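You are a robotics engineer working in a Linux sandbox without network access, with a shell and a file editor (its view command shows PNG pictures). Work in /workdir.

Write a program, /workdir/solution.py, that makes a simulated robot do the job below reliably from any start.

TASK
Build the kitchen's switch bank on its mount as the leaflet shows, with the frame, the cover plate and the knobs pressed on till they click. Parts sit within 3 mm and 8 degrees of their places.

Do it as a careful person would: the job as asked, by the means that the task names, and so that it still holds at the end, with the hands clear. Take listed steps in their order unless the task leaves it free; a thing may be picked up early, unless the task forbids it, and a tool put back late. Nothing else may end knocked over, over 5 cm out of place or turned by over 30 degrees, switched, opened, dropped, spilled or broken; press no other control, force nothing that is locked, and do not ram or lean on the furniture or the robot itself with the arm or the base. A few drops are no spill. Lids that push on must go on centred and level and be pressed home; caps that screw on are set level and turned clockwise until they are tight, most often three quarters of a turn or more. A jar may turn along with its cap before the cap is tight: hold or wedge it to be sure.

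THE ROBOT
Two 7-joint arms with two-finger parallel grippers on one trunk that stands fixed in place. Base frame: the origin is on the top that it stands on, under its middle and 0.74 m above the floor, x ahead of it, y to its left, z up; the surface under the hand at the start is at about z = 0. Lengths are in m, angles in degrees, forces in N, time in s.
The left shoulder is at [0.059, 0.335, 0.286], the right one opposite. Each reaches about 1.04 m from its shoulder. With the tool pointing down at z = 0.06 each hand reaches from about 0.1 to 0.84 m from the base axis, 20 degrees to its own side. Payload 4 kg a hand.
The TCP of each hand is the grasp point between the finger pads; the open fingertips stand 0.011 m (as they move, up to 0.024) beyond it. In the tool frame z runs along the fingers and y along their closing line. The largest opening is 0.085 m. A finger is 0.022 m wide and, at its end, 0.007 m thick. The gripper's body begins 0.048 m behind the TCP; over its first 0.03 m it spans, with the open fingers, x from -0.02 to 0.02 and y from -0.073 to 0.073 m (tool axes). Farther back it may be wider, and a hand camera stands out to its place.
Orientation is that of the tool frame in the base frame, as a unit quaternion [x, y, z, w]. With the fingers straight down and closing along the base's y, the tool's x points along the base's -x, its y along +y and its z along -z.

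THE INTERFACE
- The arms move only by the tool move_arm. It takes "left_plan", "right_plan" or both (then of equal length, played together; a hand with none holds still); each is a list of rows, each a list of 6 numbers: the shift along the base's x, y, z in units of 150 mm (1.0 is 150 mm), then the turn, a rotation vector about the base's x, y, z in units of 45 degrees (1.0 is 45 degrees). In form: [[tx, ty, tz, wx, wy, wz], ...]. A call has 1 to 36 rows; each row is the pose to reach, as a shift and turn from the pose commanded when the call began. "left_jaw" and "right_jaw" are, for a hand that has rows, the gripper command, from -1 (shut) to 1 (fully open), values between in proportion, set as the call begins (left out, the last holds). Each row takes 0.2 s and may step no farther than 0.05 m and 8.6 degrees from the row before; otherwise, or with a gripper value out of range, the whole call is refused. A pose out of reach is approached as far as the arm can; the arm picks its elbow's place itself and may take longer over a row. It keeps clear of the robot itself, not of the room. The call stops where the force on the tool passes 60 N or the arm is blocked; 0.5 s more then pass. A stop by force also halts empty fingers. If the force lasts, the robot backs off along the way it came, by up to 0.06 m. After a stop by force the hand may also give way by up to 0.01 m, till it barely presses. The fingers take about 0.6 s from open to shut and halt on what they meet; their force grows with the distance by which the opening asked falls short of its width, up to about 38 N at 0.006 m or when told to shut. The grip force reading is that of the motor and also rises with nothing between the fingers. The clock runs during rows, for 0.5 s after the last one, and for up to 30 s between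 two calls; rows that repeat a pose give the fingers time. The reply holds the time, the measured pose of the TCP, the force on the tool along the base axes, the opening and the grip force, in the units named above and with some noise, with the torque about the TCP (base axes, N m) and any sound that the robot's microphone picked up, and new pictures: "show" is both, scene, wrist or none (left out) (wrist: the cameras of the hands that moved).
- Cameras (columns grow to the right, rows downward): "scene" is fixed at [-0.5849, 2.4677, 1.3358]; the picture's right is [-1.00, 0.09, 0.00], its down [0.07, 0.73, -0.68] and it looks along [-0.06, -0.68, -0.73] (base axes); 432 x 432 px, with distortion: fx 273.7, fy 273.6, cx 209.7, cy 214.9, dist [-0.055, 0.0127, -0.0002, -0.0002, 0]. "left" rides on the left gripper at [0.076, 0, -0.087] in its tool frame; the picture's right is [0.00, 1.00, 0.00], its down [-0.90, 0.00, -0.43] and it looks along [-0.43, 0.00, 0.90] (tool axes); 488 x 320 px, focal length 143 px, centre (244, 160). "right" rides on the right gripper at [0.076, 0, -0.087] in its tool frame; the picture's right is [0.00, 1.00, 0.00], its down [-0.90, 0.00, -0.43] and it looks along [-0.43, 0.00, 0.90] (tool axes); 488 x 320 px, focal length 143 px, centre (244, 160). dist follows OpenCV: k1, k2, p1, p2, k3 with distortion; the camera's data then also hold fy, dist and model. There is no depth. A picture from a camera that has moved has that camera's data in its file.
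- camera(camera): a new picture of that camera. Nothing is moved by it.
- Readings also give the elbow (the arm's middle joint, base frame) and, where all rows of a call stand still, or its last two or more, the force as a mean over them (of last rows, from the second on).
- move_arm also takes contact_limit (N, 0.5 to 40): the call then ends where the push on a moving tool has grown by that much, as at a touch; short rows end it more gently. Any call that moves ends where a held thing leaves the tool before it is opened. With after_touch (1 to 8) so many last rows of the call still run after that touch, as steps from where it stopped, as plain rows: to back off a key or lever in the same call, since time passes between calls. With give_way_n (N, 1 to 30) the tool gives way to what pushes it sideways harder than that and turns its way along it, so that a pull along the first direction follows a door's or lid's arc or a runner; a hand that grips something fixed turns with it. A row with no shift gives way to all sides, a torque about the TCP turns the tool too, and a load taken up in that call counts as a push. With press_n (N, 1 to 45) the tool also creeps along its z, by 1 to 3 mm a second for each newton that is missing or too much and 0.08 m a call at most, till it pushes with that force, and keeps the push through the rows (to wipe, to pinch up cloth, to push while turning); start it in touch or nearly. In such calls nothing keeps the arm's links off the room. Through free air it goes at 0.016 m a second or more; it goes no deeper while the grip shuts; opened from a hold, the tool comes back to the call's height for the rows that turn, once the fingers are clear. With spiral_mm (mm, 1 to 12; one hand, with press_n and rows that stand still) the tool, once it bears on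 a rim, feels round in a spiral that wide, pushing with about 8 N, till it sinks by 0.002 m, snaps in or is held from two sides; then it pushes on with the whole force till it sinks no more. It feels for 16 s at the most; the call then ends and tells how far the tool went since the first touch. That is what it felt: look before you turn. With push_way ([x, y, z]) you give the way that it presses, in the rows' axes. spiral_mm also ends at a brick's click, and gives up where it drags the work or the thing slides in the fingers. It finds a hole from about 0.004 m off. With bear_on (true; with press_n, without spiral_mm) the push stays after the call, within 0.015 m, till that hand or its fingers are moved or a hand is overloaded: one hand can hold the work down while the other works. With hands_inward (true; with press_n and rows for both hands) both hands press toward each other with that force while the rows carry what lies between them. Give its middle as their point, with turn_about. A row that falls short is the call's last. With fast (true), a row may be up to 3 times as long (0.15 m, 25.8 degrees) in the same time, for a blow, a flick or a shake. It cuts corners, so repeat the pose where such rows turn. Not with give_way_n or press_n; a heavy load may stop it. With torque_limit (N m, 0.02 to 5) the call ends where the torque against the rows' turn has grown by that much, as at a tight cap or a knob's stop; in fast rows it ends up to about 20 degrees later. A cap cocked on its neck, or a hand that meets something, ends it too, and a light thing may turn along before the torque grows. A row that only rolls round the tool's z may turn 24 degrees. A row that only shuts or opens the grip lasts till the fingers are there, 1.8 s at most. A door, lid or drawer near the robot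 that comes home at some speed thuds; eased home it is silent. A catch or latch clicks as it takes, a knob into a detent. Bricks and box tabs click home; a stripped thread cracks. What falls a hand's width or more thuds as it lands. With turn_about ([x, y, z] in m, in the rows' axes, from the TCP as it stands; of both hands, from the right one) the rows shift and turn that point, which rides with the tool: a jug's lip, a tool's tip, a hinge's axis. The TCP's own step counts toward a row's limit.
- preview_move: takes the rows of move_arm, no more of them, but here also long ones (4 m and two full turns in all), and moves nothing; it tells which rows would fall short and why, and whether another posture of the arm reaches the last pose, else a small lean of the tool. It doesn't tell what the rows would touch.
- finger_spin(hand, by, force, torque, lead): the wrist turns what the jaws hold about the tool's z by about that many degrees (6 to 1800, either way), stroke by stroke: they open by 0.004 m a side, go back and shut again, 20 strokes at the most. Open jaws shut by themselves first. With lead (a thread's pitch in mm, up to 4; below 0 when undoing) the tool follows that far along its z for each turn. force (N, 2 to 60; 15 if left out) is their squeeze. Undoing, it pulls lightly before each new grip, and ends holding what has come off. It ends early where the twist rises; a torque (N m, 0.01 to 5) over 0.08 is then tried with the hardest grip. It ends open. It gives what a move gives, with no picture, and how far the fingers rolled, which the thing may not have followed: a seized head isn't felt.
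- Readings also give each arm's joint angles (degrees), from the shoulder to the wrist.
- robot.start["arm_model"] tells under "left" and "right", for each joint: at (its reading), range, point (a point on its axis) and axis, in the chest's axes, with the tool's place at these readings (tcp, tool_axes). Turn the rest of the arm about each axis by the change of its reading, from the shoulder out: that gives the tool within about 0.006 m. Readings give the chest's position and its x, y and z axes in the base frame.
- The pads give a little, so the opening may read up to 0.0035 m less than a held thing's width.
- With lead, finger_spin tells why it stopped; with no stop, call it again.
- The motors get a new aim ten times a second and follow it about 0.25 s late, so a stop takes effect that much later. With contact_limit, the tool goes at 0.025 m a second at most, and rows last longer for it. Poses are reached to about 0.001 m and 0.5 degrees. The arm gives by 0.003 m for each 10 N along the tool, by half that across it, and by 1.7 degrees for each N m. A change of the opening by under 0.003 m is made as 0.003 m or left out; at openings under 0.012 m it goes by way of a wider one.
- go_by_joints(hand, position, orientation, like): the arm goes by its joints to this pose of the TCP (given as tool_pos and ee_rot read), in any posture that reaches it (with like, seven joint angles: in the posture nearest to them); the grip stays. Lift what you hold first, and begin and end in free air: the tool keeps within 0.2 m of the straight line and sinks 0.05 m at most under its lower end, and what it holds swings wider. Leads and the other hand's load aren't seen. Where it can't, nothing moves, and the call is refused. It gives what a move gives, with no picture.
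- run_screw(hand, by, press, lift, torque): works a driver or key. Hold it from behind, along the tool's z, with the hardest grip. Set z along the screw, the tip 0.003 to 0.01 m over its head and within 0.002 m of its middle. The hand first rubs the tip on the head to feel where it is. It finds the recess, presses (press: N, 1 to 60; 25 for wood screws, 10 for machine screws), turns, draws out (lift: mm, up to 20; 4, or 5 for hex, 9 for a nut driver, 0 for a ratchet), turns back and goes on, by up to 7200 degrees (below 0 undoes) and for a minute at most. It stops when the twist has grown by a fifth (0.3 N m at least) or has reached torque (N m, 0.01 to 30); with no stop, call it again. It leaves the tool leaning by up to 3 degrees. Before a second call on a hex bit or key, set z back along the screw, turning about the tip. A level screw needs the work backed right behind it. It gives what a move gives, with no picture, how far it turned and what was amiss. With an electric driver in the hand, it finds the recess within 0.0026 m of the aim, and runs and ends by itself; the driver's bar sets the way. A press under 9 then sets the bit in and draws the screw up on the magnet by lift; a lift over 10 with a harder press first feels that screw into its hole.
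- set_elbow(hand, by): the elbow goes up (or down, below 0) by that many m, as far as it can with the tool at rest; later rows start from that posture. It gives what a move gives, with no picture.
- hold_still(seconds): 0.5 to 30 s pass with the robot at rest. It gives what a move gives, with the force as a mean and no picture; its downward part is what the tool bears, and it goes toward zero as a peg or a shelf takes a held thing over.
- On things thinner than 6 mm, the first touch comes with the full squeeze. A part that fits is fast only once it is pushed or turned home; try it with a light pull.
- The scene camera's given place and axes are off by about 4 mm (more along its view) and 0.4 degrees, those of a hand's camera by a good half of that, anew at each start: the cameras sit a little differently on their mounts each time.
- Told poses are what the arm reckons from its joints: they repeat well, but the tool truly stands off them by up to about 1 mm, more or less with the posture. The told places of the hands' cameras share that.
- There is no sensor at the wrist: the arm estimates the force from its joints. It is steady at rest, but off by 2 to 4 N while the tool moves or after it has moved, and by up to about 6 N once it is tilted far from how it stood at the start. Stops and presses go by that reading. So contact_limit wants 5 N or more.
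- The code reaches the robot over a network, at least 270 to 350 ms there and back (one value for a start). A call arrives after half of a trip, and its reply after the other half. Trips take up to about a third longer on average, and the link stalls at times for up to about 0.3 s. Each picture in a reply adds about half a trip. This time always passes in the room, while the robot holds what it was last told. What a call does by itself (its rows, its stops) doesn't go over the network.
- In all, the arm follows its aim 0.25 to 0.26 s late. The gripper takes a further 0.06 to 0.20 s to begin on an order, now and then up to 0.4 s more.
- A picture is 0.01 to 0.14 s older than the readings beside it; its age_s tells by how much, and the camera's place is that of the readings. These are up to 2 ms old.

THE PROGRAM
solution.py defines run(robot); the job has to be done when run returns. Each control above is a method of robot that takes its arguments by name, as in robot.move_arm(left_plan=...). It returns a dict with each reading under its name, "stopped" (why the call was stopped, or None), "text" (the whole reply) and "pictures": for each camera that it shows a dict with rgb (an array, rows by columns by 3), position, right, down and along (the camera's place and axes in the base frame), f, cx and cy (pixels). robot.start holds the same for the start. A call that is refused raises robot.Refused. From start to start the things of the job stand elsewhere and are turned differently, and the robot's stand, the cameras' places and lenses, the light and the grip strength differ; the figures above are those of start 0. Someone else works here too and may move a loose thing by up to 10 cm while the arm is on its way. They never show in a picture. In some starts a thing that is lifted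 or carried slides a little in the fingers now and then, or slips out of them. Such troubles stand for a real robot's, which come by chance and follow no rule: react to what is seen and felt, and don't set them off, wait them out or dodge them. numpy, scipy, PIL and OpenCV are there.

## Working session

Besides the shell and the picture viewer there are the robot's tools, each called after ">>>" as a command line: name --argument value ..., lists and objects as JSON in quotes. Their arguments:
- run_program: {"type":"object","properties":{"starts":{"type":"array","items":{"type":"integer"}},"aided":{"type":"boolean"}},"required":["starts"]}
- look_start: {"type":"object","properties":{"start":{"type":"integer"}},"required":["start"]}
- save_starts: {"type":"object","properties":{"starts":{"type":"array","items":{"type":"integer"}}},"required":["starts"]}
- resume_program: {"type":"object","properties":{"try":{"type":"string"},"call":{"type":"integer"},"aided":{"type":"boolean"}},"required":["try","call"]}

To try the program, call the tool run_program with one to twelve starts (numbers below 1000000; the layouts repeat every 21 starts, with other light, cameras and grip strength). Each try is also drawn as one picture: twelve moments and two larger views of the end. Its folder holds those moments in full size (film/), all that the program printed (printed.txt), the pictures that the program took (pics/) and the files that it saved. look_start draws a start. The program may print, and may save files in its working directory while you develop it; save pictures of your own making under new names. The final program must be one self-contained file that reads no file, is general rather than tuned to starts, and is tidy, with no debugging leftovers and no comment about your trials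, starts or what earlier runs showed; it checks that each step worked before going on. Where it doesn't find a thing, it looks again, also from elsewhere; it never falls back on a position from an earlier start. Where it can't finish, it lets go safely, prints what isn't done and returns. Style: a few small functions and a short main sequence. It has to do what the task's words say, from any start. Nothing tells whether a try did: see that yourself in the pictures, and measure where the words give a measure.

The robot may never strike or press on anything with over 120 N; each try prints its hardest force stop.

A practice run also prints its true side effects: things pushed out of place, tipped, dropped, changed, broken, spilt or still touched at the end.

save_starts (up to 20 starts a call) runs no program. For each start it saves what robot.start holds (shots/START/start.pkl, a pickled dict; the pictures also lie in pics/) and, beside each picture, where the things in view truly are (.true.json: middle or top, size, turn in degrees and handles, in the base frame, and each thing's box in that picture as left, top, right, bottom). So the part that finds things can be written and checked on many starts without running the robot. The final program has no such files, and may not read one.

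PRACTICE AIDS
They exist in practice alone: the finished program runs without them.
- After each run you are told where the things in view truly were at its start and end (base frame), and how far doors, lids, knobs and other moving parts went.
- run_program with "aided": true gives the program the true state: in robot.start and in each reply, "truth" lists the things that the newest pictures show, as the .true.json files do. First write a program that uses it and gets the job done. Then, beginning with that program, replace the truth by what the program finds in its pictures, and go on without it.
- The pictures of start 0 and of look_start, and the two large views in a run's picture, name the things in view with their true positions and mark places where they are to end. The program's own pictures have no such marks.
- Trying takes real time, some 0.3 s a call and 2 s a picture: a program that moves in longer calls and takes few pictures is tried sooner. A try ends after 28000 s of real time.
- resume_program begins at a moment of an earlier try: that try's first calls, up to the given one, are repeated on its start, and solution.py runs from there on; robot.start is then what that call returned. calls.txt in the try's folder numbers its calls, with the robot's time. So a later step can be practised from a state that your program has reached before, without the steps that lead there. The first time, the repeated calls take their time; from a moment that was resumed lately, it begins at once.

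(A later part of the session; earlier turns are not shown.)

View /workdir/v/a.png

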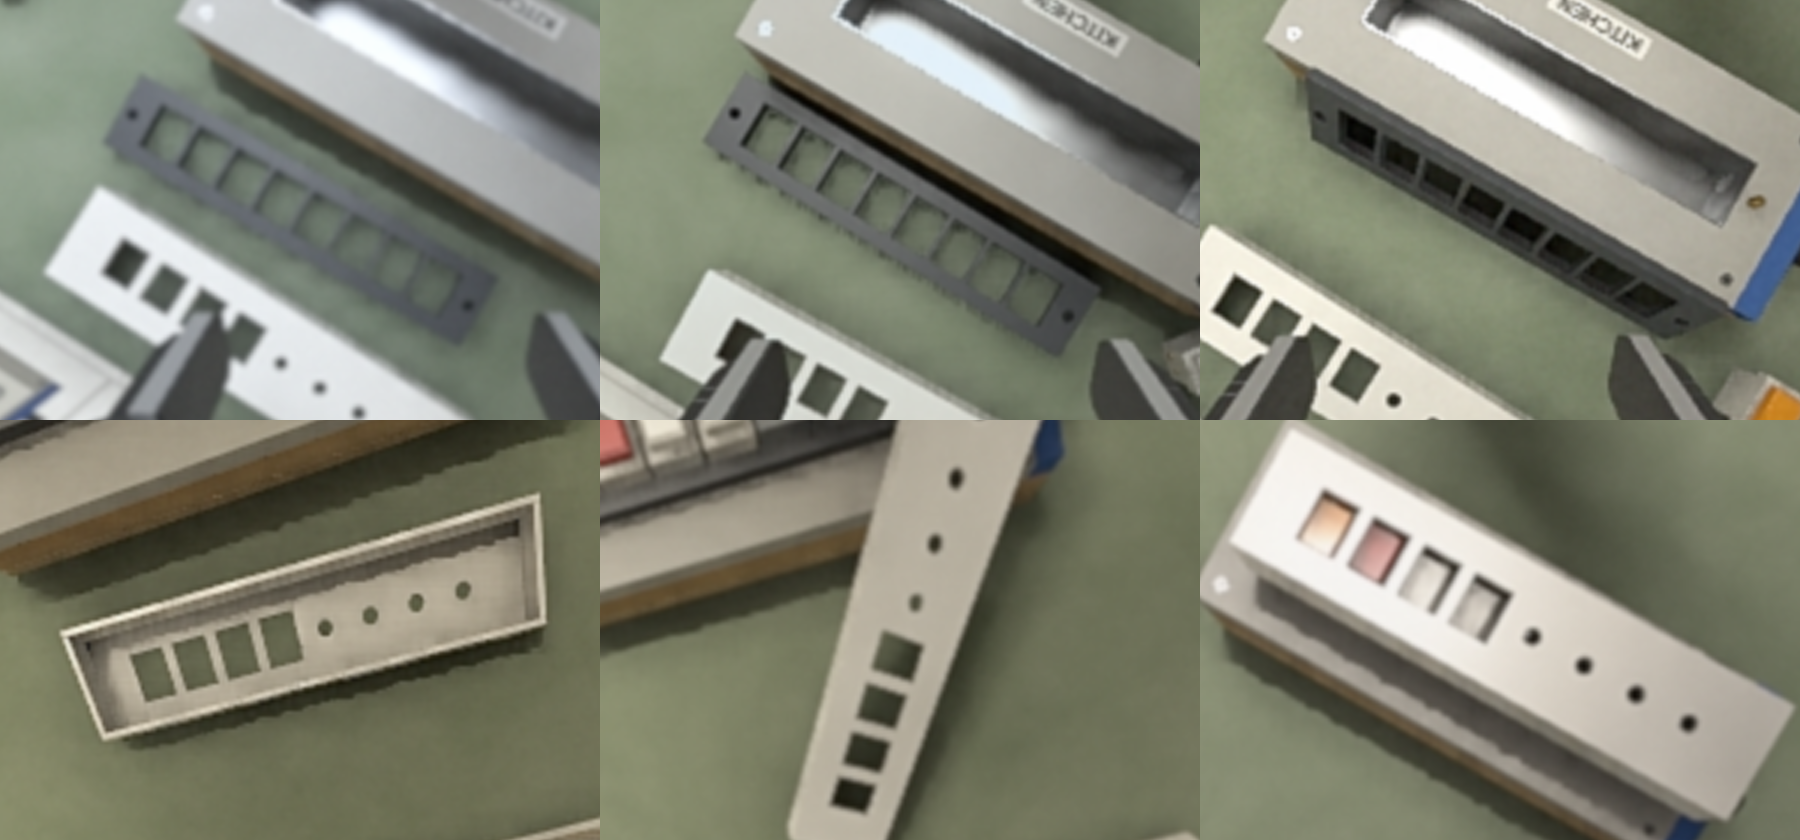

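```bash
cd /workdir; ls; cat mk.sh; wc -l src/*.py dev.py; cat dev.py
```

```text
__pycache__
base.py
calls.py
det.pk
dev.py
devfit.py
ed.py
exp_build.py
exp_drop.py
exp_drop2.py
exp_long.py
exp_look.py
exp_off.py
exp_survey.py
geo.py
k1.py
lib.py
long_im.pk
m1.pk
m1.py
m2.py
mk.sh
mont.py
pics
pk.py
rec.pk
rec_res.pk
remarks.py
rep.py
runs
shots
solution.py
src
src_013
src_015
st.py
st2.py
start0
t_col.py
t_det.py
t_diff.py
t_held.py
t_long.py
t_plan.py
t_plan2.py
t_rec.py
t_rec2.py
t_rec_data.py
t_top.py
t_turn.py
t_up.py
truth.py
v
#!/bin/sh
cd /workdir; cat src/*.py dev.py "$@" > solution.py; python -m py_compile solution.py
  253 src/1_shapes.py
  198 src/2_arm.py
  202 src/3_vision.py
  174 src/4_find.py
  142 src/5_grasp.py
  145 src/6_bench.py
  253 src/7_work.py
   39 dev.py
 1406 total

_run = run
def run(robot):
    import pickle, time, traceback, sys
    log = [('start', {}, robot.start)]
    class Spy:
        start = robot.start
        Refused = robot.Refused
        def __getattr__(s, name):
            def call(**kw):
                try:
                    r = getattr(robot, name)(**kw)
                except robot.Refused as e:
                    log.append((name, kw, {'refused': str(e)})); D('REFUSED', name, e); raise
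                log.append((name, kw, r)); _N[0] += 1
                return r
            return call
    t0 = time.time()
    try:
        _run(Spy())
    finally:
        pickle.dump(log, open('log.pkl', 'wb'))
        D('real time', round(time.time() - t0))
        open('dev.txt', 'w').write('\n'.join(_L) + '\n')
_L = []; _N = [0]
def D(*a):
    with np.printoptions(precision=2, suppress=True, linewidth=200):
        _L.append('[%d] ' % _N[0] + ' '.join(str(round(x, 4)) if isinstance(x, float) else str(x) for x in a))
SPIRAL = {}
def OFF(goal): return np.eye(4)
_KIND={'dimmer module':'dimmer','white switch':'white','red switch':'red','orange indicator':'orange','grid frame':'frame','cover plate':'cover','dimmer knob':'knob'}
def six(T): return np.r_[T[:3,3]*1e3, turn_of(T).as_rotvec(degrees=True)]
def say(hand, what, tool=None):
    r=hand.reply
    D(what, 'tcp', np.array(r['left_tool_pos'])*1e3, 'F', r['left_ft_force'], 'w', r['left_grip_width'], '' if tool is None else 'off %s' % np.round((hand.at[:3,3]-tool[:3,3])*1e3,1), (r['stopped'] or '')[:160].replace('stopped in row','row').replace('the force on the tool changed by as much as','F'), r.get('heard',''))
def truth(hand, thing):
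    return [(u['centre'],u['yaw'],u['tilt']) for u in hand.reply.get('truth',[]) if u['name'] in _KIND and norm(np.array(u['centre'][:2])-thing.footing[:2,3])<.013] or ''
def HOOK(bench, carry): pass
def SC(*a): pass
```

```bash
cd /workdir; cat src/1_*.py src/2_*.py
```

```text
"""Build the kitchen's switch bank: frame, modules, cover plate and knobs, with the left hand and its camera.

Poses are 4 x 4 matrices in the base frame; lengths are in m unless a name or a docstring says mm.
"""
from contextlib import suppress
from dataclasses import dataclass, replace
from functools import lru_cache
from itertools import islice, product

import cv2
import numpy as np
from numpy.linalg import inv, norm
from scipy import ndimage
from scipy.optimize import least_squares
from scipy.spatial.transform import Rotation as Rot

MM = 1e-3
PITCH = 26 * MM


class Trouble(Exception):
    """A step did not work."""


# ---------------------------------------------------------------- poses and shapes

def pose(xyz=(0, 0, 0), yaw=0.0, pitch=0.0, roll=0.0):
    return rigid(xyz, Rot.from_euler("ZYX", [yaw, pitch, roll], degrees=True))


def rigid(xyz, rot):
    out = np.tile(np.eye(4), np.shape(xyz)[:-1] + (1, 1))
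    out[..., :3, :3], out[..., :3, 3] = rot.as_matrix(), xyz
    return out


def twist(six):
    return rigid(six[:3], Rot.from_rotvec(six[3:]))


def turn_of(at):
    return Rot.from_matrix(at[..., :3, :3])


def yaw_of(at):
    return np.degrees(np.arctan2(at[1, 0], at[0, 0]))


def moved(at, points):
    return points @ np.swapaxes(at[..., :3, :3], -1, -2) + at[..., None, :3, 3]


def raised(at, by):
    return pose((0, 0, by)) @ at


def apart(a, b):
    return norm(a[:3, 3] - b[:3, 3])


@dataclass
class Box:
    """A box with its edges rounded by a radius."""
    at: np.ndarray
    half: np.ndarray
    radius: float = 0.0

    def put(self, at):
        return Box(at @ self.at, self.half, self.radius)

    def local(self, points):
        return (points - self.at[:3, 3]) @ self.at[:3, :3]

    def distance(self, points):
        d = np.abs(self.local(points)) - self.half
        return norm(np.maximum(d, 0), axis=-1) + np.minimum(d.max(-1), 0) - self.radius

    def hides(self, points, eye, margin):
        start = self.local(points)
        ray = self.local(eye) - start + 1e-12
        half = self.half + self.radius + margin
        a, b = (-half - start) / ray, (half - start) / ray
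        return np.minimum(np.maximum(a, b).min(-1), 1) > np.maximum(np.minimum(a, b).max(-1), 0)

    @property
    def corners(self):
        return moved(self.at, self.half * list(product((-1, 1), repeat=3)))

    def skin(self, step):
        ticks = [np.linspace(-h, h, int(np.ceil(2 * h / step)) + 1) for h in self.half]
        grid = np.array(list(product(*ticks)))
        points = moved(self.at, grid[(np.abs(grid) >= self.half - 1e-9).any(1)])
        return np.c_[points, np.full(len(points), self.radius)]


def block(wide, long, low, high, x=0, y=0, radius=0):
    """A box from sizes in mm."""
    return Box(pose(np.array([x, y, (low + high) / 2]) * MM), np.array([wide, long, high - low]) * MM / 2, radius * MM)


def edge(a, b, face1, face2, smooth=False):
    """Samples of an edge given in mm: point, direction, the normals of its two faces, and if it shows only as a silhouette."""
    a, b = np.array(a, float), np.array(b, float)
    length = norm(b - a)
    count = max(1, round(length / (2.5 if length < 60 else 4)))
    points = a + (np.arange(count)[:, None] + 0.5) / count * (b - a)
    return np.c_[points * MM, np.tile([*(b - a) / length, *face1, *face2, smooth], (count, 1))]


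def oblong(wide, long, x=0, y=0):
    return np.array([(-1, -1), (1, -1), (1, 1), (-1, 1)]) * (wide / 2, long / 2) + (x, y)


def ring(radius, x=0, y=0):
    angle = np.linspace(0, 2 * np.pi, 24 if radius > 5 else 10, endpoint=False)
    return radius / np.cos(np.pi / len(angle)) * np.c_[np.cos(angle), np.sin(angle)] + (x, y)


def mark(outline, z):
    """The edges of a figure on a face that looks up."""
    return np.vstack([edge((*a, z), (*b, z), (0, 0, 1), (0, 0, 1)) for a, b in zip(outline, np.roll(outline, -1, 0))])


def prism(outline, low, high):
    following = np.roll(outline, -1, 0)
    sides = [(b[1] - a[1], a[0] - b[0], 0) / norm(b - a) for a, b in zip(outline, following)]
    edges = []
    for i, (a, b) in enumerate(zip(outline, following)):
        edges += [edge((*a, high), (*b, high), sides[i], (0, 0, 1)), edge((*a, low), (*b, low), sides[i], (0, 0, -1)),
                  edge((*a, low), (*a, high), sides[i], sides[i - 1], len(outline) > 4)]
    return np.vstack(edges)


@dataclass
class Shape:
    """What a kind of thing looks like, with its origin under its middle and its length along y."""
    edges: np.ndarray
    boxes: list


def make_shapes():
    slots = (np.arange(8) - 3.5) * PITCH / MM
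    module = [prism(oblong(21.6, 27.6), 1, 23), prism(oblong(23.6, 31.6), 22.5, 31)]
    module_boxes = [block(21.6, 27.6, 0, 23), block(24, 32, 23, 31)]
    knob_boxes = [block(19.4, 8, 0, 13.5), block(8, 19.4, 0, 13.5), block(14.8, 14.8, 0, 13.5)]
    switch = Shape(np.vstack(module + [mark(oblong(18, 24), 32), mark(oblong(16, 22), 38)]), module_boxes + [block(16, 22, 31, 37.5)])
    return {
        "mount": Shape(np.vstack([mark(oblong(104, 292), 40), mark(oblong(38, 214), 40),
                                  edge((-52, 132, 40), (52, 132, 40), (0, 0, 1), (0, 0, 1))]
                                 + [mark(ring(3.2, x, y), 40) for x in (-41, 41) for y in (-134, 122)]),
                       [block(104, 292, 0, 40), block(14, 24, 8, 26, y=156), block(4, 4, 40, 50, y=114), block(4, 4, 40, 50, y=-114)]),
        "frame": Shape(np.vstack([mark(oblong(48, 244), 8)] + [mark(oblong(29, 23, y=y), 8) for y in slots]
                                 + [mark(ring(3.4, y=y), 8) for y in (-114, 114)]),
                       [block(9.5, 244, 0, 8, x=x) for x in (-19.25, 19.25)] + [block(48, 19.5, 0, 8, y=y) for y in (-112.25, 112.25)]),
        "cover": Shape(np.vstack([prism(oblong(57, 253), 0, 21)] + [mark(oblong(25.3, 19.4, y=y), 21) for y in slots[:4]]
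                                 + [mark(ring(3.8, y=y), 21) for y in slots[4:]]), [block(57, 253, 0, 21)]),
        "leaflet": Shape(np.vstack([edge((0, -210, 1), (0, 210, 1), (0, 0, 1), (0, 0, 1))]
                                   + [edge((0, y, 0), (87, y, 120), (0, 0, 1), (0, 0, 1)) for y in (-210, 210)]),
                         [block(long, 436, -100, 0, x=330 - long / 2, radius=radius).put(pose(pitch=-54)) for long, radius in ((330, 0), (210, 20))]),
        "dimmer": Shape(np.vstack(module + [prism(ring(2.8), 31, 42)]), module_boxes + [block(4.4, 4.4, 31, 44)]),
        "white": switch, "red": switch, "orange": switch,
        "knob": Shape(mark(ring(10.2), 13.5), knob_boxes),
        "toppled knob": Shape(prism(ring(10.2), 0, 13.5), knob_boxes),
        "lump": Shape(np.zeros((0, 13)), [block(42, 18, 0, 14), block(18, 42, 0, 14), block(32, 32, 0, 14)]),
    }


SHAPES = make_shapes()
MODULES = ("dimmer", "white", "red", "orange")
LONG_PARTS = ("cover", "frame")
RESTS = {"upright": {}, "flat": {"pitch": 87}, "edgeways": {"roll": 84}, "head down": {"roll": 180}}


@dataclass(eq=False)
class Thing:
    """A thing, its pose and the way it rests; a lump is a dropped part whose pose isn't made out."""
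    kind: str
    at: np.ndarray
    rest: str = "upright"

    def put(self, at):
        return replace(self, at=at @ self.at)

    @property
    def shape(self):
        return SHAPES["toppled knob" if self.kind == "knob" and self.upset else self.kind]

    @property
    def boxes(self):
        return [box.put(self.at) for box in self.shape.boxes]

    @property
    def corners(self):
        return np.vstack([box.corners for box in self.boxes])

    @property
    def upset(self):
        return self.rest != "upright" or self.kind == "lump"

    @property
    def footing(self):
        """The level pose under its middle."""
        return self.at @ inv(resting(self.kind, self.rest).at)


@lru_cache
def resting(kind, rest):
    """A part as it rests on the table with its middle over the origin."""
    on_spindle = (kind, rest) == ("dimmer", "head down")
    thing = Thing(kind, pose(roll=139) if on_spindle else pose(**RESTS[rest]), rest)
    low, high = thing.corners.min(0), thing.corners.max(0)
    return thing.put(pose(-np.r_[(low + high)[:2] / 2, low[2]]))


def boxes_of(things):
    return [box for thing in things for box in thing.boxes]


def fingertip(opening):
    """How far the fingertips stand beyond the TCP."""
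    return np.sqrt(0.0575 ** 2 - (opening / 2 - 0.0057) ** 2) - 0.033


def hand_boxes(opening):
    """The fingers with their links, the palm, the camera and the wrist, in the tool frame."""
    def link(a, b, wide):
        (y, z), (dy, dz) = np.add(a, b) / 2, np.subtract(b, a)
        return Box(pose((0, y * MM, z * MM), roll=np.degrees(np.arctan2(dz, dy))), np.array([wide / 2, np.hypot(dy, dz) / 2 + 4, 6]) * MM)

    h, tip = opening / 2 / MM, fingertip(opening) / MM
    inner, outer = (h + 7.5, tip - 45), (h + 25.5, tip - 51)
    finger = [block(22, 7.5, tip - 38, tip, y=h + 3.75), block(16, 6, tip - 40, tip - 7, y=h + 10.5),
              link(inner, outer, 27), link((13, -77), inner, 37), link(outer, (61, -62 - h * 0.6), 22)]
    return finger + [box.put(pose(yaw=180)) for box in finger] + [
        block(30, 70, -105, -51), block(22, 32, -126, -87, x=-46), block(32, 34, -118, -85, x=81),
        block(42, 92, -166, -134, x=56), block(0, 0, -200, -125, radius=39), block(0, 0, -315, -200, radius=48)]


@lru_cache
def hand_points(opening_mm):
    return np.vstack([box.skin(0.012 if box.half.min() < 0.01 else 0.02) for box in hand_boxes(opening_mm * MM)])


def gaps(tools, points, obstacles):
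    """For each pose of the tool and each obstacle, the least gap to the tool's points (x, y, z, radius)."""
    world = moved(np.asarray(tools), points[:, :3])
    low, high = world.min((0, 1)) - 0.12, world.max((0, 1)) + 0.12
    gap = np.full((len(world), len(obstacles)), 0.05)
    for i, box in enumerate(obstacles):
        if (np.abs(box.at[:3, 3] - (low + high) / 2) < (high - low) / 2 + np.abs(box.at[:3, :3]) @ box.half).all():
            gap[:, i] = (box.distance(world) - points[:, 3]).min(1)
    return gap


# ---------------------------------------------------------------- the left arm

SHOULDER = np.array([0.06, 0.33, 0.286])
UPPER_ARM, FOREARM, WRIST = 0.4208, 0.3143, 0.3096
JOINT_END = np.array([175, 126, 175, 145, 175, 117, 175])
ROBOT_BOXES = [block(0, 0, 0, 230, 60, 330, 48), block(0, 0, 230, 300, 60, 330, 66), block(0, 0, 0, 30, radius=51),
               block(154, 66, 65, 122), block(0, 0, 0, 1000, radius=30)]
TABLE = block(3000, 3000, -100, 0)
THINNEST = 10 * MM


def tool_pose(xyz, yaw, lean):
    """Fingers down, closing on a level line; the wrist leans toward yaw, which tips the camera over the work."""
    return pose(xyz, yaw, 180 + lean)


def forward(joints):
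    q = np.atleast_2d(joints) * [-1, 1, 1, 1, 1, 1, 1] + [0, 0, 0, 0, 0, 0, 180]
    upper = Rot.from_euler("ZYZ", q[:, :3], degrees=True)
    lower = upper * Rot.from_euler("y", q[:, 3:4], degrees=True)
    tool = lower * Rot.from_euler("ZYZ", q[:, 4:], degrees=True)
    return rigid(SHOULDER + upper.apply([0, 0, UPPER_ARM]) + lower.apply([0, 0, FOREARM]) + tool.apply([0, 0, WRIST]), tool)


def wrist_of(tool):
    return tool[:3, 3] - WRIST * tool[:3, 2] - SHOULDER


def in_reach(tool):
    return 0.251 < norm(wrist_of(tool)) < 0.715


def postures(tool):
    """Joint angles with the elbow up that reach this pose, and how awkward each set is."""
    if not in_reach(tool):
        return np.zeros((0, 7)), np.zeros(0)
    wrist = wrist_of(tool)
    span = norm(wrist)
    elbow = np.arccos((span ** 2 - UPPER_ARM ** 2 - FOREARM ** 2) / (2 * UPPER_ARM * FOREARM))
    rise = np.arccos((span ** 2 + UPPER_ARM ** 2 - FOREARM ** 2) / (2 * UPPER_ARM * span))
    swivel = np.radians(np.arange(-50, 51, 10))
    upper = (Rot.from_rotvec(swivel[:, None] * wrist / span)
             * Rot.from_euler("ZY", [np.arctan2(wrist[1], wrist[0]), np.arccos(wrist[2] / span) - rise + 1e-5]))
    hand = (upper * Rot.from_euler("y", elbow)).inv() * turn_of(tool) * Rot.from_euler("z", np.pi)
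    q = np.degrees(np.c_[upper.as_euler("ZYZ") * [-1, 1, 1], np.full(len(swivel), elbow), hand.as_euler("ZYZ")])
    room = np.delete(JOINT_END - np.abs(q), 3, 1)
    fold = (span - 0.2433) / MM - 10 * np.sin(np.radians(q[:, 2]))
    cramped = np.c_[35 - room, 28 - q[:, 5], 4 * (9 - fold)].clip(0)
    behind_mast = max(0, -90 - np.degrees(np.arctan2(wrist[1], wrist[0])))
    cost = (swivel / 0.7) ** 2 + (cramped ** 2).sum(1) / 150 + (behind_mast / 15) ** 2
    usable = (room.min(1) > 8) & (fold > 2)
    return q[usable], cost[usable]


def posture_for(tool, near, weight=1 / 60):
    """The best posture for this pose, coming from the posture near, and its cost."""
    q, cost = postures(tool)
    if not len(q):
        return None, np.inf
    cost = cost + weight * norm(q - near, axis=1)
    return q[cost.argmin()], cost.min()


def joint_line(a, b):
    return np.linspace(a, b, int(np.abs(b - a).max() / 3) + 3)


def legs(a, b):
    """Split a move by the joints till each piece is short and stays near the straight line."""
    path = forward(joint_line(a, b))[:, :3, 3]
    off = path - np.linspace(path[0], path[-1], len(path))
    if norm(off, axis=1).max() < 0.12 and path[:, 2].min() > path[[0, -1], 2].min() - 0.03 and np.abs(b - a).max() < 160:
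        return [b]
    return legs(a, (a + b) / 2) + legs((a + b) / 2, b)


class Hand:
    """The left hand: where it is, where it was told to be, and what it holds."""

    def __init__(self, robot):
        self.robot = robot
        self.load = None
        self.clicks = 0
        self.camera_error = np.zeros(6)
        self.note(robot.start)
        self.aim = self.at

    def note(self, reply):
        self.reply = reply
        self.at = rigid(reply["left_tool_pos"], Rot.from_quat(reply["left_ee_rot"]))
        self.joints = np.array(reply["left_joint angles"])
        self.opening = reply["left_grip_width"]
        self.clicks += "snap" in str(reply.get("heard"))

    def move(self, *targets, opening=None, step=0.03, rest=0, **options):
        """Go straight through these poses; tells whether the move ran to its end."""
        rows, last = [], np.zeros(6)
        for target in targets:
            row = np.r_[target[:3, 3] - self.aim[:3, 3], (turn_of(target) * turn_of(self.aim).inv()).as_rotvec(degrees=True)]
            count = int(max(norm((row - last)[:3]) / step, norm((row - last)[3:]) / 7)) + 1
            rows += np.linspace(last, row, count + 1)[1:].tolist()
            last = row
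        rows = np.array(rows + rows[-1:] * rest) / [0.15, 0.15, 0.15, 45, 45, 45]
        if opening is not None:
            options["left_jaw"] = float(np.clip(opening / 0.0425 - 1, -1, 1))
        self.note(self.robot.move_arm(left_plan=rows.tolist(), **options))
        done = not self.reply["stopped"] and "out of reach" not in self.reply["text"]
        self.aim = targets[-1] if done and "press_n" not in options else self.at
        return done

    def lower(self, *targets, limit):
        """Come down through these poses till the hand touches something; a stop counts when it repeats."""
        while not self.move(*targets, contact_limit=limit):
            stop = self.at
            self.move(targets[-1], contact_limit=limit)
            if apart(self.at, stop) < 1.5 * MM:
                return

    def grip(self, opening):
        self.move(self.aim, opening=opening, rest=3)

    def points(self):
        held = [box.skin(0.015) for box in self.load.boxes] if self.load else []
        return np.vstack([hand_points(round(self.opening / MM))] + held)

    def routes(self, goal, obstacles):
        """Ways by the joints to the posture goal that keep clear of the obstacles: chains grow from both ends till they meet."""
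        points, ends = self.points(), np.array([self.joints, goal])
        at_ends = gaps(forward(ends), points, obstacles)

        def clear(a, b):
            line = joint_line(a, b)
            needed = np.minimum((at_ends + (0.4 * norm(line[:, None] - ends, axis=2)[..., None] - 2) * MM).min(1), 15 * MM)
            return all((gaps(forward(line[part]), points, obstacles) > needed[part]).all() for part in ([len(line) // 2], slice(None)))

        def tightened(chain):
            if len(chain) < 2:
                return []
            reach = next(i for i in range(len(chain) - 1, 0, -1) if i == 1 or clear(chain[0], chain[i]))
            return legs(chain[0], chain[reach]) + tightened(chain[reach:])

        if clear(self.joints, goal):
            yield legs(self.joints, goal)
        chains, dice = ([[self.joints]], [[goal]]), np.random.default_rng(0)
        for count in range(1500):
            own, other = chains[count % 2], chains[1 - count % 2]
            chain, stray = own[dice.integers(len(own))], min(1, 0.1 + count / 80)
            at = forward(chain[-1])[0]
            shift, turn = dice.normal((0, 0, 0.02), stray * np.array([0.08, 0.08, 0.04])), dice.normal(0, stray * np.array([6, 6, 30]))
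            via = posture_for(rigid(at[:3, 3] + shift, Rot.from_rotvec(turn, degrees=True) * turn_of(at)), chain[-1], 1 / 5)[0]
            if via is not None and clear(chain[-1], via):
                own.append(chain + [via])
                nearest = min(other, key=lambda far: norm(far[-1] - via))
                if clear(via, nearest[-1]):
                    yield tightened((own[-1] + nearest[::-1])[::-1 if count % 2 else 1])

    def travel(self, target, obstacles, goal=None):
        """Go to a pose in free air by the joints."""
        goal = posture_for(target, self.joints)[0] if goal is None else goal
        for _ in range(3 if goal is not None else 0):
            for route in islice(self.routes(goal, obstacles), 6):
                start = self.joints
                try:
                    for q, at in zip(route, [*forward(route)[:-1], target]):
                        self.go_by_joints(at, q)
                    return
                except self.robot.Refused:
                    if start is not self.joints:
                        break
            else:
                break
        raise Trouble("no clear way for the arm")

    def go_by_joints(self, at, q):
        self.note(self.robot.go_by_joints(hand="left", position=at[:3, 3].tolist(),
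                                          orientation=turn_of(at).as_quat().tolist(), like=q.tolist()))
        self.aim = self.at if self.reply["stopped"] else at
        if self.reply["stopped"]:
            self.move(raised(self.at, 0.03))
            self.check_load()
            raise Trouble("the arm was stopped on its way")

    def check_load(self):
        if self.load and self.opening < THINNEST:
            self.load = None
            raise Trouble("it slipped out of the fingers")

    def look(self, earlier=None):
        self.move(self.aim, show="wrist")
        return View(self, earlier)


def park_right_arm(robot):
    start = np.array(robot.start["right_tool_pos"])
    rows = np.vstack([np.linspace(start, [start[0], start[1], 0.38], 6), np.linspace([start[0], start[1], 0.38], [0.36, -0.42, 0.38], 16)])
    robot.move_arm(right_plan=np.c_[(rows - start) / 0.15, np.zeros((len(rows), 3))].tolist())
```

```bash
cd /workdir; cat src/3_*.py src/4_*.py
```

```text
# ---------------------------------------------------------------- seeing

def tint(rgb):
    """Green over red and green over blue, as logarithms."""
    return np.log((rgb[..., 1:2] + 4) / (rgb[..., ::2] + 4))


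class View:
    """The hand camera's newest picture, with the pose of the hand and what has changed since an earlier view from there."""

    def __init__(self, hand, earlier):
        picture = hand.reply["pictures"]["left"]
        self.rgb = cv2.GaussianBlur(picture["rgb"].astype(np.float32), (0, 0), 0.6)
        self.told = rigid(picture["position"], Rot.from_matrix(np.c_[picture["right"], picture["down"], picture["along"]]))
        self.tint = tint(cv2.GaussianBlur(self.rgb, (0, 0), 0.6))
        self.f, self.centre = picture["f"], np.array([picture["cx"], picture["cy"]]) - 0.5
        self.tool, self.joints = hand.at, hand.joints
        self.hand = [box.put(hand.at) for box in hand_boxes(hand.opening)[:11]]
        self.correct(hand.camera_error)
        self.changed = self.differences(earlier) if earlier else None

    def correct(self, camera_error):
        self.camera = self.told @ twist(camera_error)
        self.eye = self.camera[:3, 3]

    def project(self, points):
        local = (points - self.eye) @ self.camera[:3, :3]
        return self.centre + self.f * local[..., :2] / np.maximum(local[..., 2:], 1e-3)

    def on_level(self, pixels, z):
        rays = np.c_[(pixels - self.centre) / self.f, np.ones(len(pixels))] @ self.camera[:3, :3].T
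        return self.eye + rays * (z - self.eye[2]) / np.minimum(rays[:, 2:], -0.05)

    def sample(self, pixels, image=None):
        grid = pixels.reshape(len(pixels), -1, 2).astype(np.float32)
        values = cv2.remap(self.rgb if image is None else image, grid, None, cv2.INTER_LINEAR, borderMode=cv2.BORDER_REPLICATE)
        return values.reshape(pixels.shape[:-1] + values.shape[2:])

    def sees(self, points, blockers=()):
        seen = (np.abs(self.project(points) - self.centre) < self.centre - 3).all(-1)
        for boxes, margin in ((self.hand, 0.0012), (blockers, -0.0002)):
            for box in boxes:
                seen[seen] = ~box.hides(points[seen], self.eye, margin)
        return seen

    def differences(self, earlier):
        pixels = np.indices(self.rgb.shape[:2])[::-1].reshape(2, -1).T
        then = earlier.sample(earlier.project(self.on_level(pixels, 0.03)).reshape(*self.rgb.shape[:2], 2))
        ratio = cv2.GaussianBlur(np.log((self.rgb + 15) / (then + 15)), (0, 0), 0.8)
        changed = np.float32(norm(ratio - np.median(ratio, (0, 1)), axis=2) > 0.15)
        return cv2.morphologyEx(changed, cv2.MORPH_CLOSE, np.ones((3, 3), np.uint8))

    def outline(self, things, blockers=()):
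        """The samples of the things' edges that this picture shows: points and directions."""
        shown = []
        for thing in things:
            edges = thing.shape.edges
            to_eye = moved(inv(thing.at), self.eye[None]) - edges[:, :3]
            one, two = (to_eye * edges[:, 6:9]).sum(1) > 0, (to_eye * edges[:, 9:12]).sum(1) > 0
            edges = edges[np.where(edges[:, 12] > 0, one != two, one | two)]
            shown.append(np.c_[moved(thing.at, edges[:, :3]), edges[:, 3:6] @ thing.at[:3, :3].T])
        shown = np.vstack(shown)
        return shown[self.sees(shown[:, :3], [*boxes_of(things), *blockers])]

    def across(self, edges, shift=np.eye(4)):
        """The pixels of these samples, and the directions along and across their edges."""
        pixels = self.project(moved(shift, edges[:, :3]))
        along = self.project(moved(shift, edges[:, :3] + MM * edges[:, 3:])) - pixels
        along /= norm(along, axis=-1, keepdims=True) + 1e-9
        return pixels, along, along[..., ::-1] * (-1, 1)

    def contrast(self, edges, shifts):
        """For each shift, how many of the samples then lie on an edge of the picture that runs their way."""
        pixels, along, normal = self.across(edges, shifts)
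        light = self.sample(pixels).mean(-1) + 25
        step, drift = (norm(self.sample(pixels + 0.7 * way) - self.sample(pixels - 0.7 * way), axis=-1) / light for way in (normal, along))
        return ((step - drift) / (step + drift + 0.12)).sum(1)

    def snap(self, edges, reach):
        """Find the picture's edge within reach pixels of each sample: samples, found pixels, normals and weights."""
        if not len(edges):
            return np.zeros((0, 3)), np.zeros((0, 2)), np.zeros((0, 2)), np.zeros(0)
        pixels, along, normal = self.across(edges)
        steps = np.arange(-reach - 1, reach + 1.01, 0.25)
        line = pixels[:, None] + steps[:, None] * normal[:, None]
        profile = sum(self.sample(line + side * along[:, None]) for side in (-0.8, 0, 0.8)) / 3
        slope, steps = norm(profile[:, 6:] - profile[:, :-6], axis=2), steps[4:-4]
        before, here, after = slope[:, :-2], slope[:, 1:-1], slope[:, 2:]
        merit = np.sqrt(here) * np.exp(-(steps / reach) ** 2) * ((here >= before) & (here > after))
        pick = np.arange(len(edges)), merit.argmax(1)
        shift = steps[pick[1]] + 0.125 * (before - after)[pick] / np.minimum((before + after - 2 * here)[pick], -1e-6)
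        weight = (merit[pick] > 0) * np.clip((here[pick] - 3) / 12, 0, 1)
        return edges[:, :3], pixels + np.clip(shift, -reach, reach)[:, None] * normal, normal, weight


def misfit(view, shift, snapped):
    points, found, normal, _ = snapped
    return ((view.project(moved(shift, points)) - found) * normal).sum(-1)


ON_TABLE = (10, 10, 0.1, 0.05, 0.05, 15)


def fit(views, things, freedom=ON_TABLE, blockers=(), pivot=None, reaches=(4, 3, 2, 1.5, 1.5)):
    """Lay the edges of things on those of the pictures; freedom is how far they may be off, in mm and degrees of the pivot's axes.

    Gives the shift that takes them there, and the share of the edges in view that were found.
    """
    pivot = things[0].at if pivot is None else pivot
    sigma = np.r_[np.multiply(freedom[:3], MM), np.radians(freedom[3:])]

    def shift(six):
        return pivot @ twist(six) @ inv(pivot)

    six = np.zeros(6)
    for reach in reaches:
        back, now = inv(shift(six)), [thing.put(shift(six)) for thing in things]
        snaps = [view.snap(view.outline(now, blockers), reach) for view in views]
        strength = np.concatenate([snapped[3] for snapped in snaps])
        if len(strength) < 12:
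            return np.eye(4), 0.0
        for _ in range(3):
            trials = np.array([shift(six + nudge) @ back for nudge in np.eye(7, 6, -1) * 1e-5])
            errors = np.hstack([misfit(view, trials, snapped) for view, snapped in zip(views, snaps)])
            slope = (errors[1:] - errors[0]) / 1e-5
            weighted = slope * strength / (1 + (errors[0] / (0.3 * reach)) ** 2)
            six -= np.linalg.solve(weighted @ slope.T + np.diag(sigma ** -2), weighted @ errors[0] + six / sigma ** 2)
    return shift(six), float(np.mean(strength * np.exp(-(errors[0] / 0.8) ** 2)))


def refit(views, thing, freedom=ON_TABLE, blockers=(), **options):
    shift, share = fit(views, [thing], freedom, blockers, **options)
    return thing.put(shift), share


def search(views, thing, spans, blockers=(), pivot=None):
    """Try every shift of a grid; spans gives its values in mm and degrees for each of the pivot's axes. Gives the thing and its score."""
    pivot = thing.at if pivot is None else pivot
    six = np.array(list(product(*spans)), float)
    shifts = pivot @ rigid(six[:, :3] * MM, Rot.from_rotvec(six[:, 3:], degrees=True)) @ inv(pivot)
    total, count = np.zeros(len(shifts)), 5
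    for view in views:
        edges, weight = view.outline([thing], blockers), min(1, (0.3 / apart(view.camera, thing.at)) ** 3)
        if len(edges):
            total, count = total + weight * view.contrast(edges, shifts), count + weight * len(edges)
    return thing.put(shifts[total.argmax()]), total.max() / count


def span(reach, step):
    return np.arange(-(reach // step), reach // step + 1) * step


def blobs(mask, least):
    count, labels, stats, _ = cv2.connectedComponentsWithStats(mask.astype(np.uint8))
    return [np.argwhere(labels == i) for i in range(1, count) if stats[i, cv2.CC_STAT_AREA] >= least]


def bounds(points):
    """Middle, width, length and yaw of the least oblong round the points, with its length along its own y."""
    middle, (a, b), yaw = cv2.minAreaRect(np.float32(points[:, :2]))
    return np.array(middle), min(a, b), max(a, b), yaw if a < b else yaw + 90


def find_mount(views):
    """The mount, by the blue strip at its end."""
    best, best_share = None, 0.4
    for view in views:
        red, green, blue = np.moveaxis(view.rgb, 2, 0)
        for blob in blobs((blue > 1.5 * red + 8) & (blue > 1.25 * green + 5), 30):
            middle, wide, long, yaw = bounds(view.on_level(blob[:, ::-1], 0.04))
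            if 0.085 < long < 0.125 and wide < 0.03 and norm(middle) < 1 and (best is None or abs(norm(middle - best[:2, 3]) - 0.139) > 0.02):
                for side in (90, -90):
                    guess = Thing("mount", pose((*middle, 0), yaw + side) @ pose((0, -0.139, 0)))
                    mount, share = refit(views, guess, (10, 10, 4, 1, 1, 10), reaches=(6, 5, 4, 3, 2, 2))
                    if share > best_share:
                        best, best_share = mount.at, share
    return best


def calibrate(views, mount):
    """Solve for the camera's true seat on the hand and for the mount, from views with the hand turned different ways."""
    sigma = np.r_[[3 * MM] * 3, [0.007] * 3, 1, 1, 0.3 * MM, 1] / 8
    values = np.r_[np.zeros(6), mount[:2, 3], 0, yaw_of(mount)]
    prior = values.copy()

    def apply(x):
        for view in views:
            view.correct(x[:6])
        return pose(x[6:9], x[9])

    def errors(x):
        shift = apply(x) @ inv(at)
        return np.concatenate([misfit(view, shift, snapped) * snapped[3] for view, snapped in zip(views, snaps)])

    for reach in (6, 4, 3, 2, 1.5):
        at = apply(values)
        snaps = [view.snap(view.outline([Thing("mount", at)], ROBOT_BOXES), reach) for view in views]
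        values = least_squares(lambda x: np.r_[np.arcsinh(errors(x) * 4 / reach) * reach / 4, (x - prior) / sigma / 8], values,
                               x_scale="jac", max_nfev=8).x
    return values[:6], apply(values)



# ---------------------------------------------------------------- finding the loose things

CELL = 2 * MM
FAMILIES = {  # shapes, height and yaws of the search in the chart; further turns, and reach in mm and degrees, in the pictures
    "leaflet": (["leaflet"], 0.006, span(12, 2), [0], (4, 40), 2),
    "cover": (["cover"], 0.018, span(90, 3), [0, 180], (4, 4), 2),
    "frame": (["frame"], 0.005, span(90, 3), [0], (4, 4), 2),
    "module": (["white", "dimmer"], 0.028, range(0, 180, 30), [0, 45, 90, 135], (4, 4), 20),
    "knob": (["knob"], 0.011, [0], [0], (4, 4), 0)}


def family_of(thing):
    return "module" if thing.kind in MODULES else thing.kind


def grid(low, high, z):
    return np.stack(np.meshgrid(np.arange(low[0], high[0], CELL), np.arange(low[1], high[1], CELL), z, indexing="ij"), -1)[:, :, 0]


def depth_in(boxes, points):
    return np.min([box.distance(points) for box in boxes], 0)


def lump(cloud):
    return Thing("lump", pose(np.maximum(cloud.mean(0) - (0, 0, 7 * MM), (-1, -1, 0))))


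def table_tint(views, mount):
    points = grid(mount[:2, 3] - (0.2, 0.3), mount[:2, 3] + (0.2, 0.3), 0)[::5, ::5].reshape(-1, 3)
    seen = [view.sample(view.project(points), view.tint)[view.sees(points, Thing("mount", mount).boxes + ROBOT_BOXES)] for view in views]
    return np.median(np.vstack(seen), 0)


class Chart:
    """What is left of the space over the bench when every ray that meets the green top is carved away."""

    def __init__(self, views, mount):
        self.views, self.green = views, table_tint(views, mount)
        self.floor = grid(mount[:2, 3] - (0.34, 0.46), mount[:2, 3] + (0.42, 0.42), 0)
        self.bare = []
        for view in views:
            off = self.green - view.tint
            bare = np.clip(1 - np.maximum(off @ (0.55, 0.83) / 0.16, np.abs(off @ (0.83, -0.55)) / 0.2 - 0.8), 0, 1)
            pixels = np.argwhere(bare > 0)
            bare[tuple(pixels[~view.sees(view.on_level(pixels[:, ::-1], 0), ROBOT_BOXES)].T)] = 0
            self.bare.append(bare.astype(np.float32))

    def solid(self, z, step=1):
        points = self.floor[::step, ::step] + (0, 0, z)
        free = [view.sample(view.project(points), bare) * np.clip((0.75 - norm(points - view.eye, axis=2)) / 0.3, 0, 1)
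                for view, bare in zip(self.views, self.bare)]
        return np.float32(np.clip(1.25 - 1.5 * np.max(free, 0), 0, 1))

    def guesses(self, thing, z, yaws, taken, count):
        """The places on the table where the thing, turned by one of the yaws, best fills the slice at height z."""
        solid, size = self.solid(z), round(np.abs(thing.shape.edges[:, :3]).max() / CELL + 12) * CELL
        patch, scores = grid((-size, -size), (size + MM, size + MM), z), []
        for yaw in yaws:
            depth = depth_in(thing.put(pose(yaw=yaw)).boxes, patch)
            inside, round_it = depth < -0.4 * MM, (depth > 2 * MM) & (depth < 8 * MM)
            scores.append(cv2.filter2D(solid, -1, np.float32(2 * inside / inside.sum() - round_it / round_it.sum())) - 1)
        score, best_yaw = np.max(scores, 0), np.argmax(scores, 0)
        score[depth_in(taken, self.floor + (0, 0, 4 * MM)) < 6 * MM] = 0
        for _ in range(count):
            cell = np.unravel_index(score.argmax(), score.shape)
            if score[cell] > 0.1:
                yield thing.put(pose(self.floor[cell], yaws[best_yaw[cell]])), score[cell]
            score[norm(self.floor - self.floor[cell], axis=2) < 0.02] = 0

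    def find(self, family, taken, count):
        """The count best upright things of a family, by how well they fill the chart and fit the pictures' edges."""
        kinds, z, yaws, flips, reach, turn = FAMILIES[family]
        rated = []
        for guess, fill in self.guesses(Thing(kinds[0], np.eye(4)), z, yaws, taken, count + 5 if count > 0 else 0):
            tries = [locate(self.views, Thing(kind, guess.at @ pose(yaw=flip)), taken, reach, turn) for kind in kinds for flip in flips]
            thing, score = max(tries, key=lambda found: found[1])
            rated.append((fill + 2 * score, thing))
            SC(family, thing, fill, score)
        found = []
        for merit, thing in sorted(rated, key=lambda pair: -pair[0]):
            if merit > 1.2 and all(apart(thing.at, other.at) > 0.018 for other in found):
                found.append(thing)
        D(family, np.array(sorted([m for m, _ in rated])[::-1]))
        return found[:count]

    def lumps(self, known):
        """Clouds of points that rest on the table or on the known boxes, are not carved away, and have changed in most views."""
        views = [view for view in self.views if view.changed is not None]
        if not views:
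            return []
        heights = np.arange(3 * MM, 0.095, 2 * CELL)
        points = np.array([self.floor[::2, ::2] + (0, 0, z) for z in heights])
        changed = np.array([[view.sample(view.project(level), view.changed) for level in points] for view in views])
        new = np.array([self.solid(z, 2) > 0.5 for z in heights]) & (changed.sum(0) > 1.5)
        weights = np.array([view.sees(points[new], known) / norm(points[new] - view.eye, axis=1) ** 3 for view in views])
        new[new] = (((weights * changed[:, new]).sum(0) > 0.8 * weights.sum(0)) & (np.count_nonzero(weights, 0) > 1)
                    & (depth_in(known, points[new]) > 2 * MM))
        labels, count = ndimage.label(ndimage.binary_opening(new, np.ones((2, 2, 2))))
        clouds = sorted((points[labels == i + 1] for i in range(count)), key=len, reverse=True)
        D('clouds', [(len(c), *np.round(c.mean(0) * 1e3).astype(int).tolist()) for c in clouds[:8]])
        return [cloud for cloud in clouds if len(cloud) > 25 and depth_in(known + [TABLE], cloud).min() < 0.01][:4]

    def silhouette(self, thing):
        """How well the thing covers what is not bare table, with bare table round it."""
        total, weights = 0, 1e-6
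        for view, bare in zip(self.views, self.bare):
            inside, weight = np.zeros(bare.shape, np.uint8), apart(view.camera, thing.at) ** -2
            for box in thing.boxes:
                cv2.fillConvexPoly(inside, cv2.convexHull(np.int32(view.project(box.corners) * 8)), 1, shift=3)
            if inside.sum() > 20 and view.sees(thing.corners).mean() > 0.7:
                round_it = cv2.dilate(inside, np.ones((7, 7), np.uint8)) > inside
                total, weights = total + weight * (bare[round_it].mean() / 2 - bare[inside > 0].mean()), weights + weight
        return total / weights

    def recognise(self, spot, kinds, blockers):
        """The small part of one of these kinds that rests on the table at this spot, whichever way up, or None."""
        ways = [(kind, rest, yaw) for kind, rest, yaw in product(kinds, RESTS, range(0, 360, 45))
                if (kind in MODULES and (yaw < 180 or rest != "upright")) or (rest, yaw) == ("upright", 0) or (rest == "flat" and yaw < 180)]
        tries = [locate(self.views, resting(kind, rest).put(pose((*spot[:2], 0), yaw)), blockers, (6, 6), 20) for kind, rest, yaw in ways]
        merits = [score + self.silhouette(thing) for thing, score in tries]
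        thing = tries[np.argmax(merits)][0]
        D('ways', ' '.join('%s/%s %.2f' % (*key, max(s for (t, _), s in zip(tries, merits) if (t.kind, t.rest) == key)) for key in dict.fromkeys(way[:2] for way in ways)))
        if thing.kind == "knob":
            other = resting("knob", "flat" if thing.upset else "head down").put(thing.footing @ pose(yaw=180))
            D('plain', plainness(thing, self.views, blockers), plainness(other, self.views, blockers))
            thing = max(thing, other, key=lambda knob: plainness(knob, self.views, blockers))
        return thing if max(merits) > 0.35 else None

    def named(self, module, blockers):
        """Tell the switches apart by the colour of the rocker."""
        if module.kind != "white" or module.upset:
            return module
        top = moved(module.at, np.array(list(product((-3, 0, 3), (-5, 0, 5), [38]))) * MM)
        seen = [view.sample(view.project(top), view.tint)[view.sees(top, blockers)] for view in self.views if apart(view.camera, module.at) < 0.45]
        reddish, bluish = self.green - np.median(np.vstack([*seen, self.green]), 0)
        module.kind = "orange" if bluish < -0.2 else "red" if reddish > 0.26 else "white"
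        return module

    def clutter(self, known):
        """All that is neither bare table nor within the blur round the known boxes."""
        taken = (self.solid(4 * MM) > 0.6) & (depth_in(known, self.floor + (0, 0, 4 * MM)) > 0.03)
        taken = cv2.morphologyEx(np.uint8(taken), cv2.MORPH_OPEN, np.ones((3, 3), np.uint8))
        return Clutter(pose(self.floor.mean((0, 1))), np.r_[np.array(taken.shape) * CELL / 2, 0.085],
                       room=cv2.distanceTransform(1 - taken, cv2.DIST_L2, 5) * CELL)


@dataclass
class Clutter(Box):
    """Things of unknown shape, taken to be as high as the box; room tells how far each cell is from them."""
    room: np.ndarray = None

    def distance(self, points):
        cells = ((self.local(points) + self.half)[..., :2] / CELL).astype(int).clip(0, np.array(self.room.shape) - 1)
        return np.maximum(self.room[cells[..., 0], cells[..., 1]], super().distance(points))


def locate(views, thing, blockers, reach, turn):
    """Search near a thing that rests on the table, then fit it. Gives the thing and its score."""
    views = [view for view in views if apart(view.camera, thing.at) < 0.6]
    step = 1 if thing.kind in ("frame", "cover", "leaflet") else 5
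    turns = span(0 if thing.kind == "knob" and thing.rest != "flat" else turn, step)
    thing, _ = search(views, thing, [span(reach[0], 1.3), span(reach[1], 1.3), [0], [0], [0], turns], blockers, thing.footing)
    thing, _ = refit(views, thing, (2, 2, 0.01, 0.01, 0.01, step if len(turns) > 1 else 0.01), blockers, pivot=thing.footing, reaches=(2, 1.5, 1.5))
    return search(views, thing, [[0]] * 6, blockers)


def plainness(knob, views, blockers):
    """How bright the middle of a knob's top is against the rest of it; the hole of its underside would be dark."""
    spots = moved(knob.at, np.c_[np.vstack([(0, 0), ring(7)]), np.full(25, 13.5)] * MM)
    lights = [view.sample(view.project(spots)).mean(1) + 10 for view in views
              if (view.eye - spots[0]) @ knob.at[:3, 2] > 0.3 * norm(view.eye - spots[0]) and view.sees(spots, blockers).mean() > 0.8]
    return np.median([light[0] / np.median(light[1:]) for light in lights] or [0.75])
```

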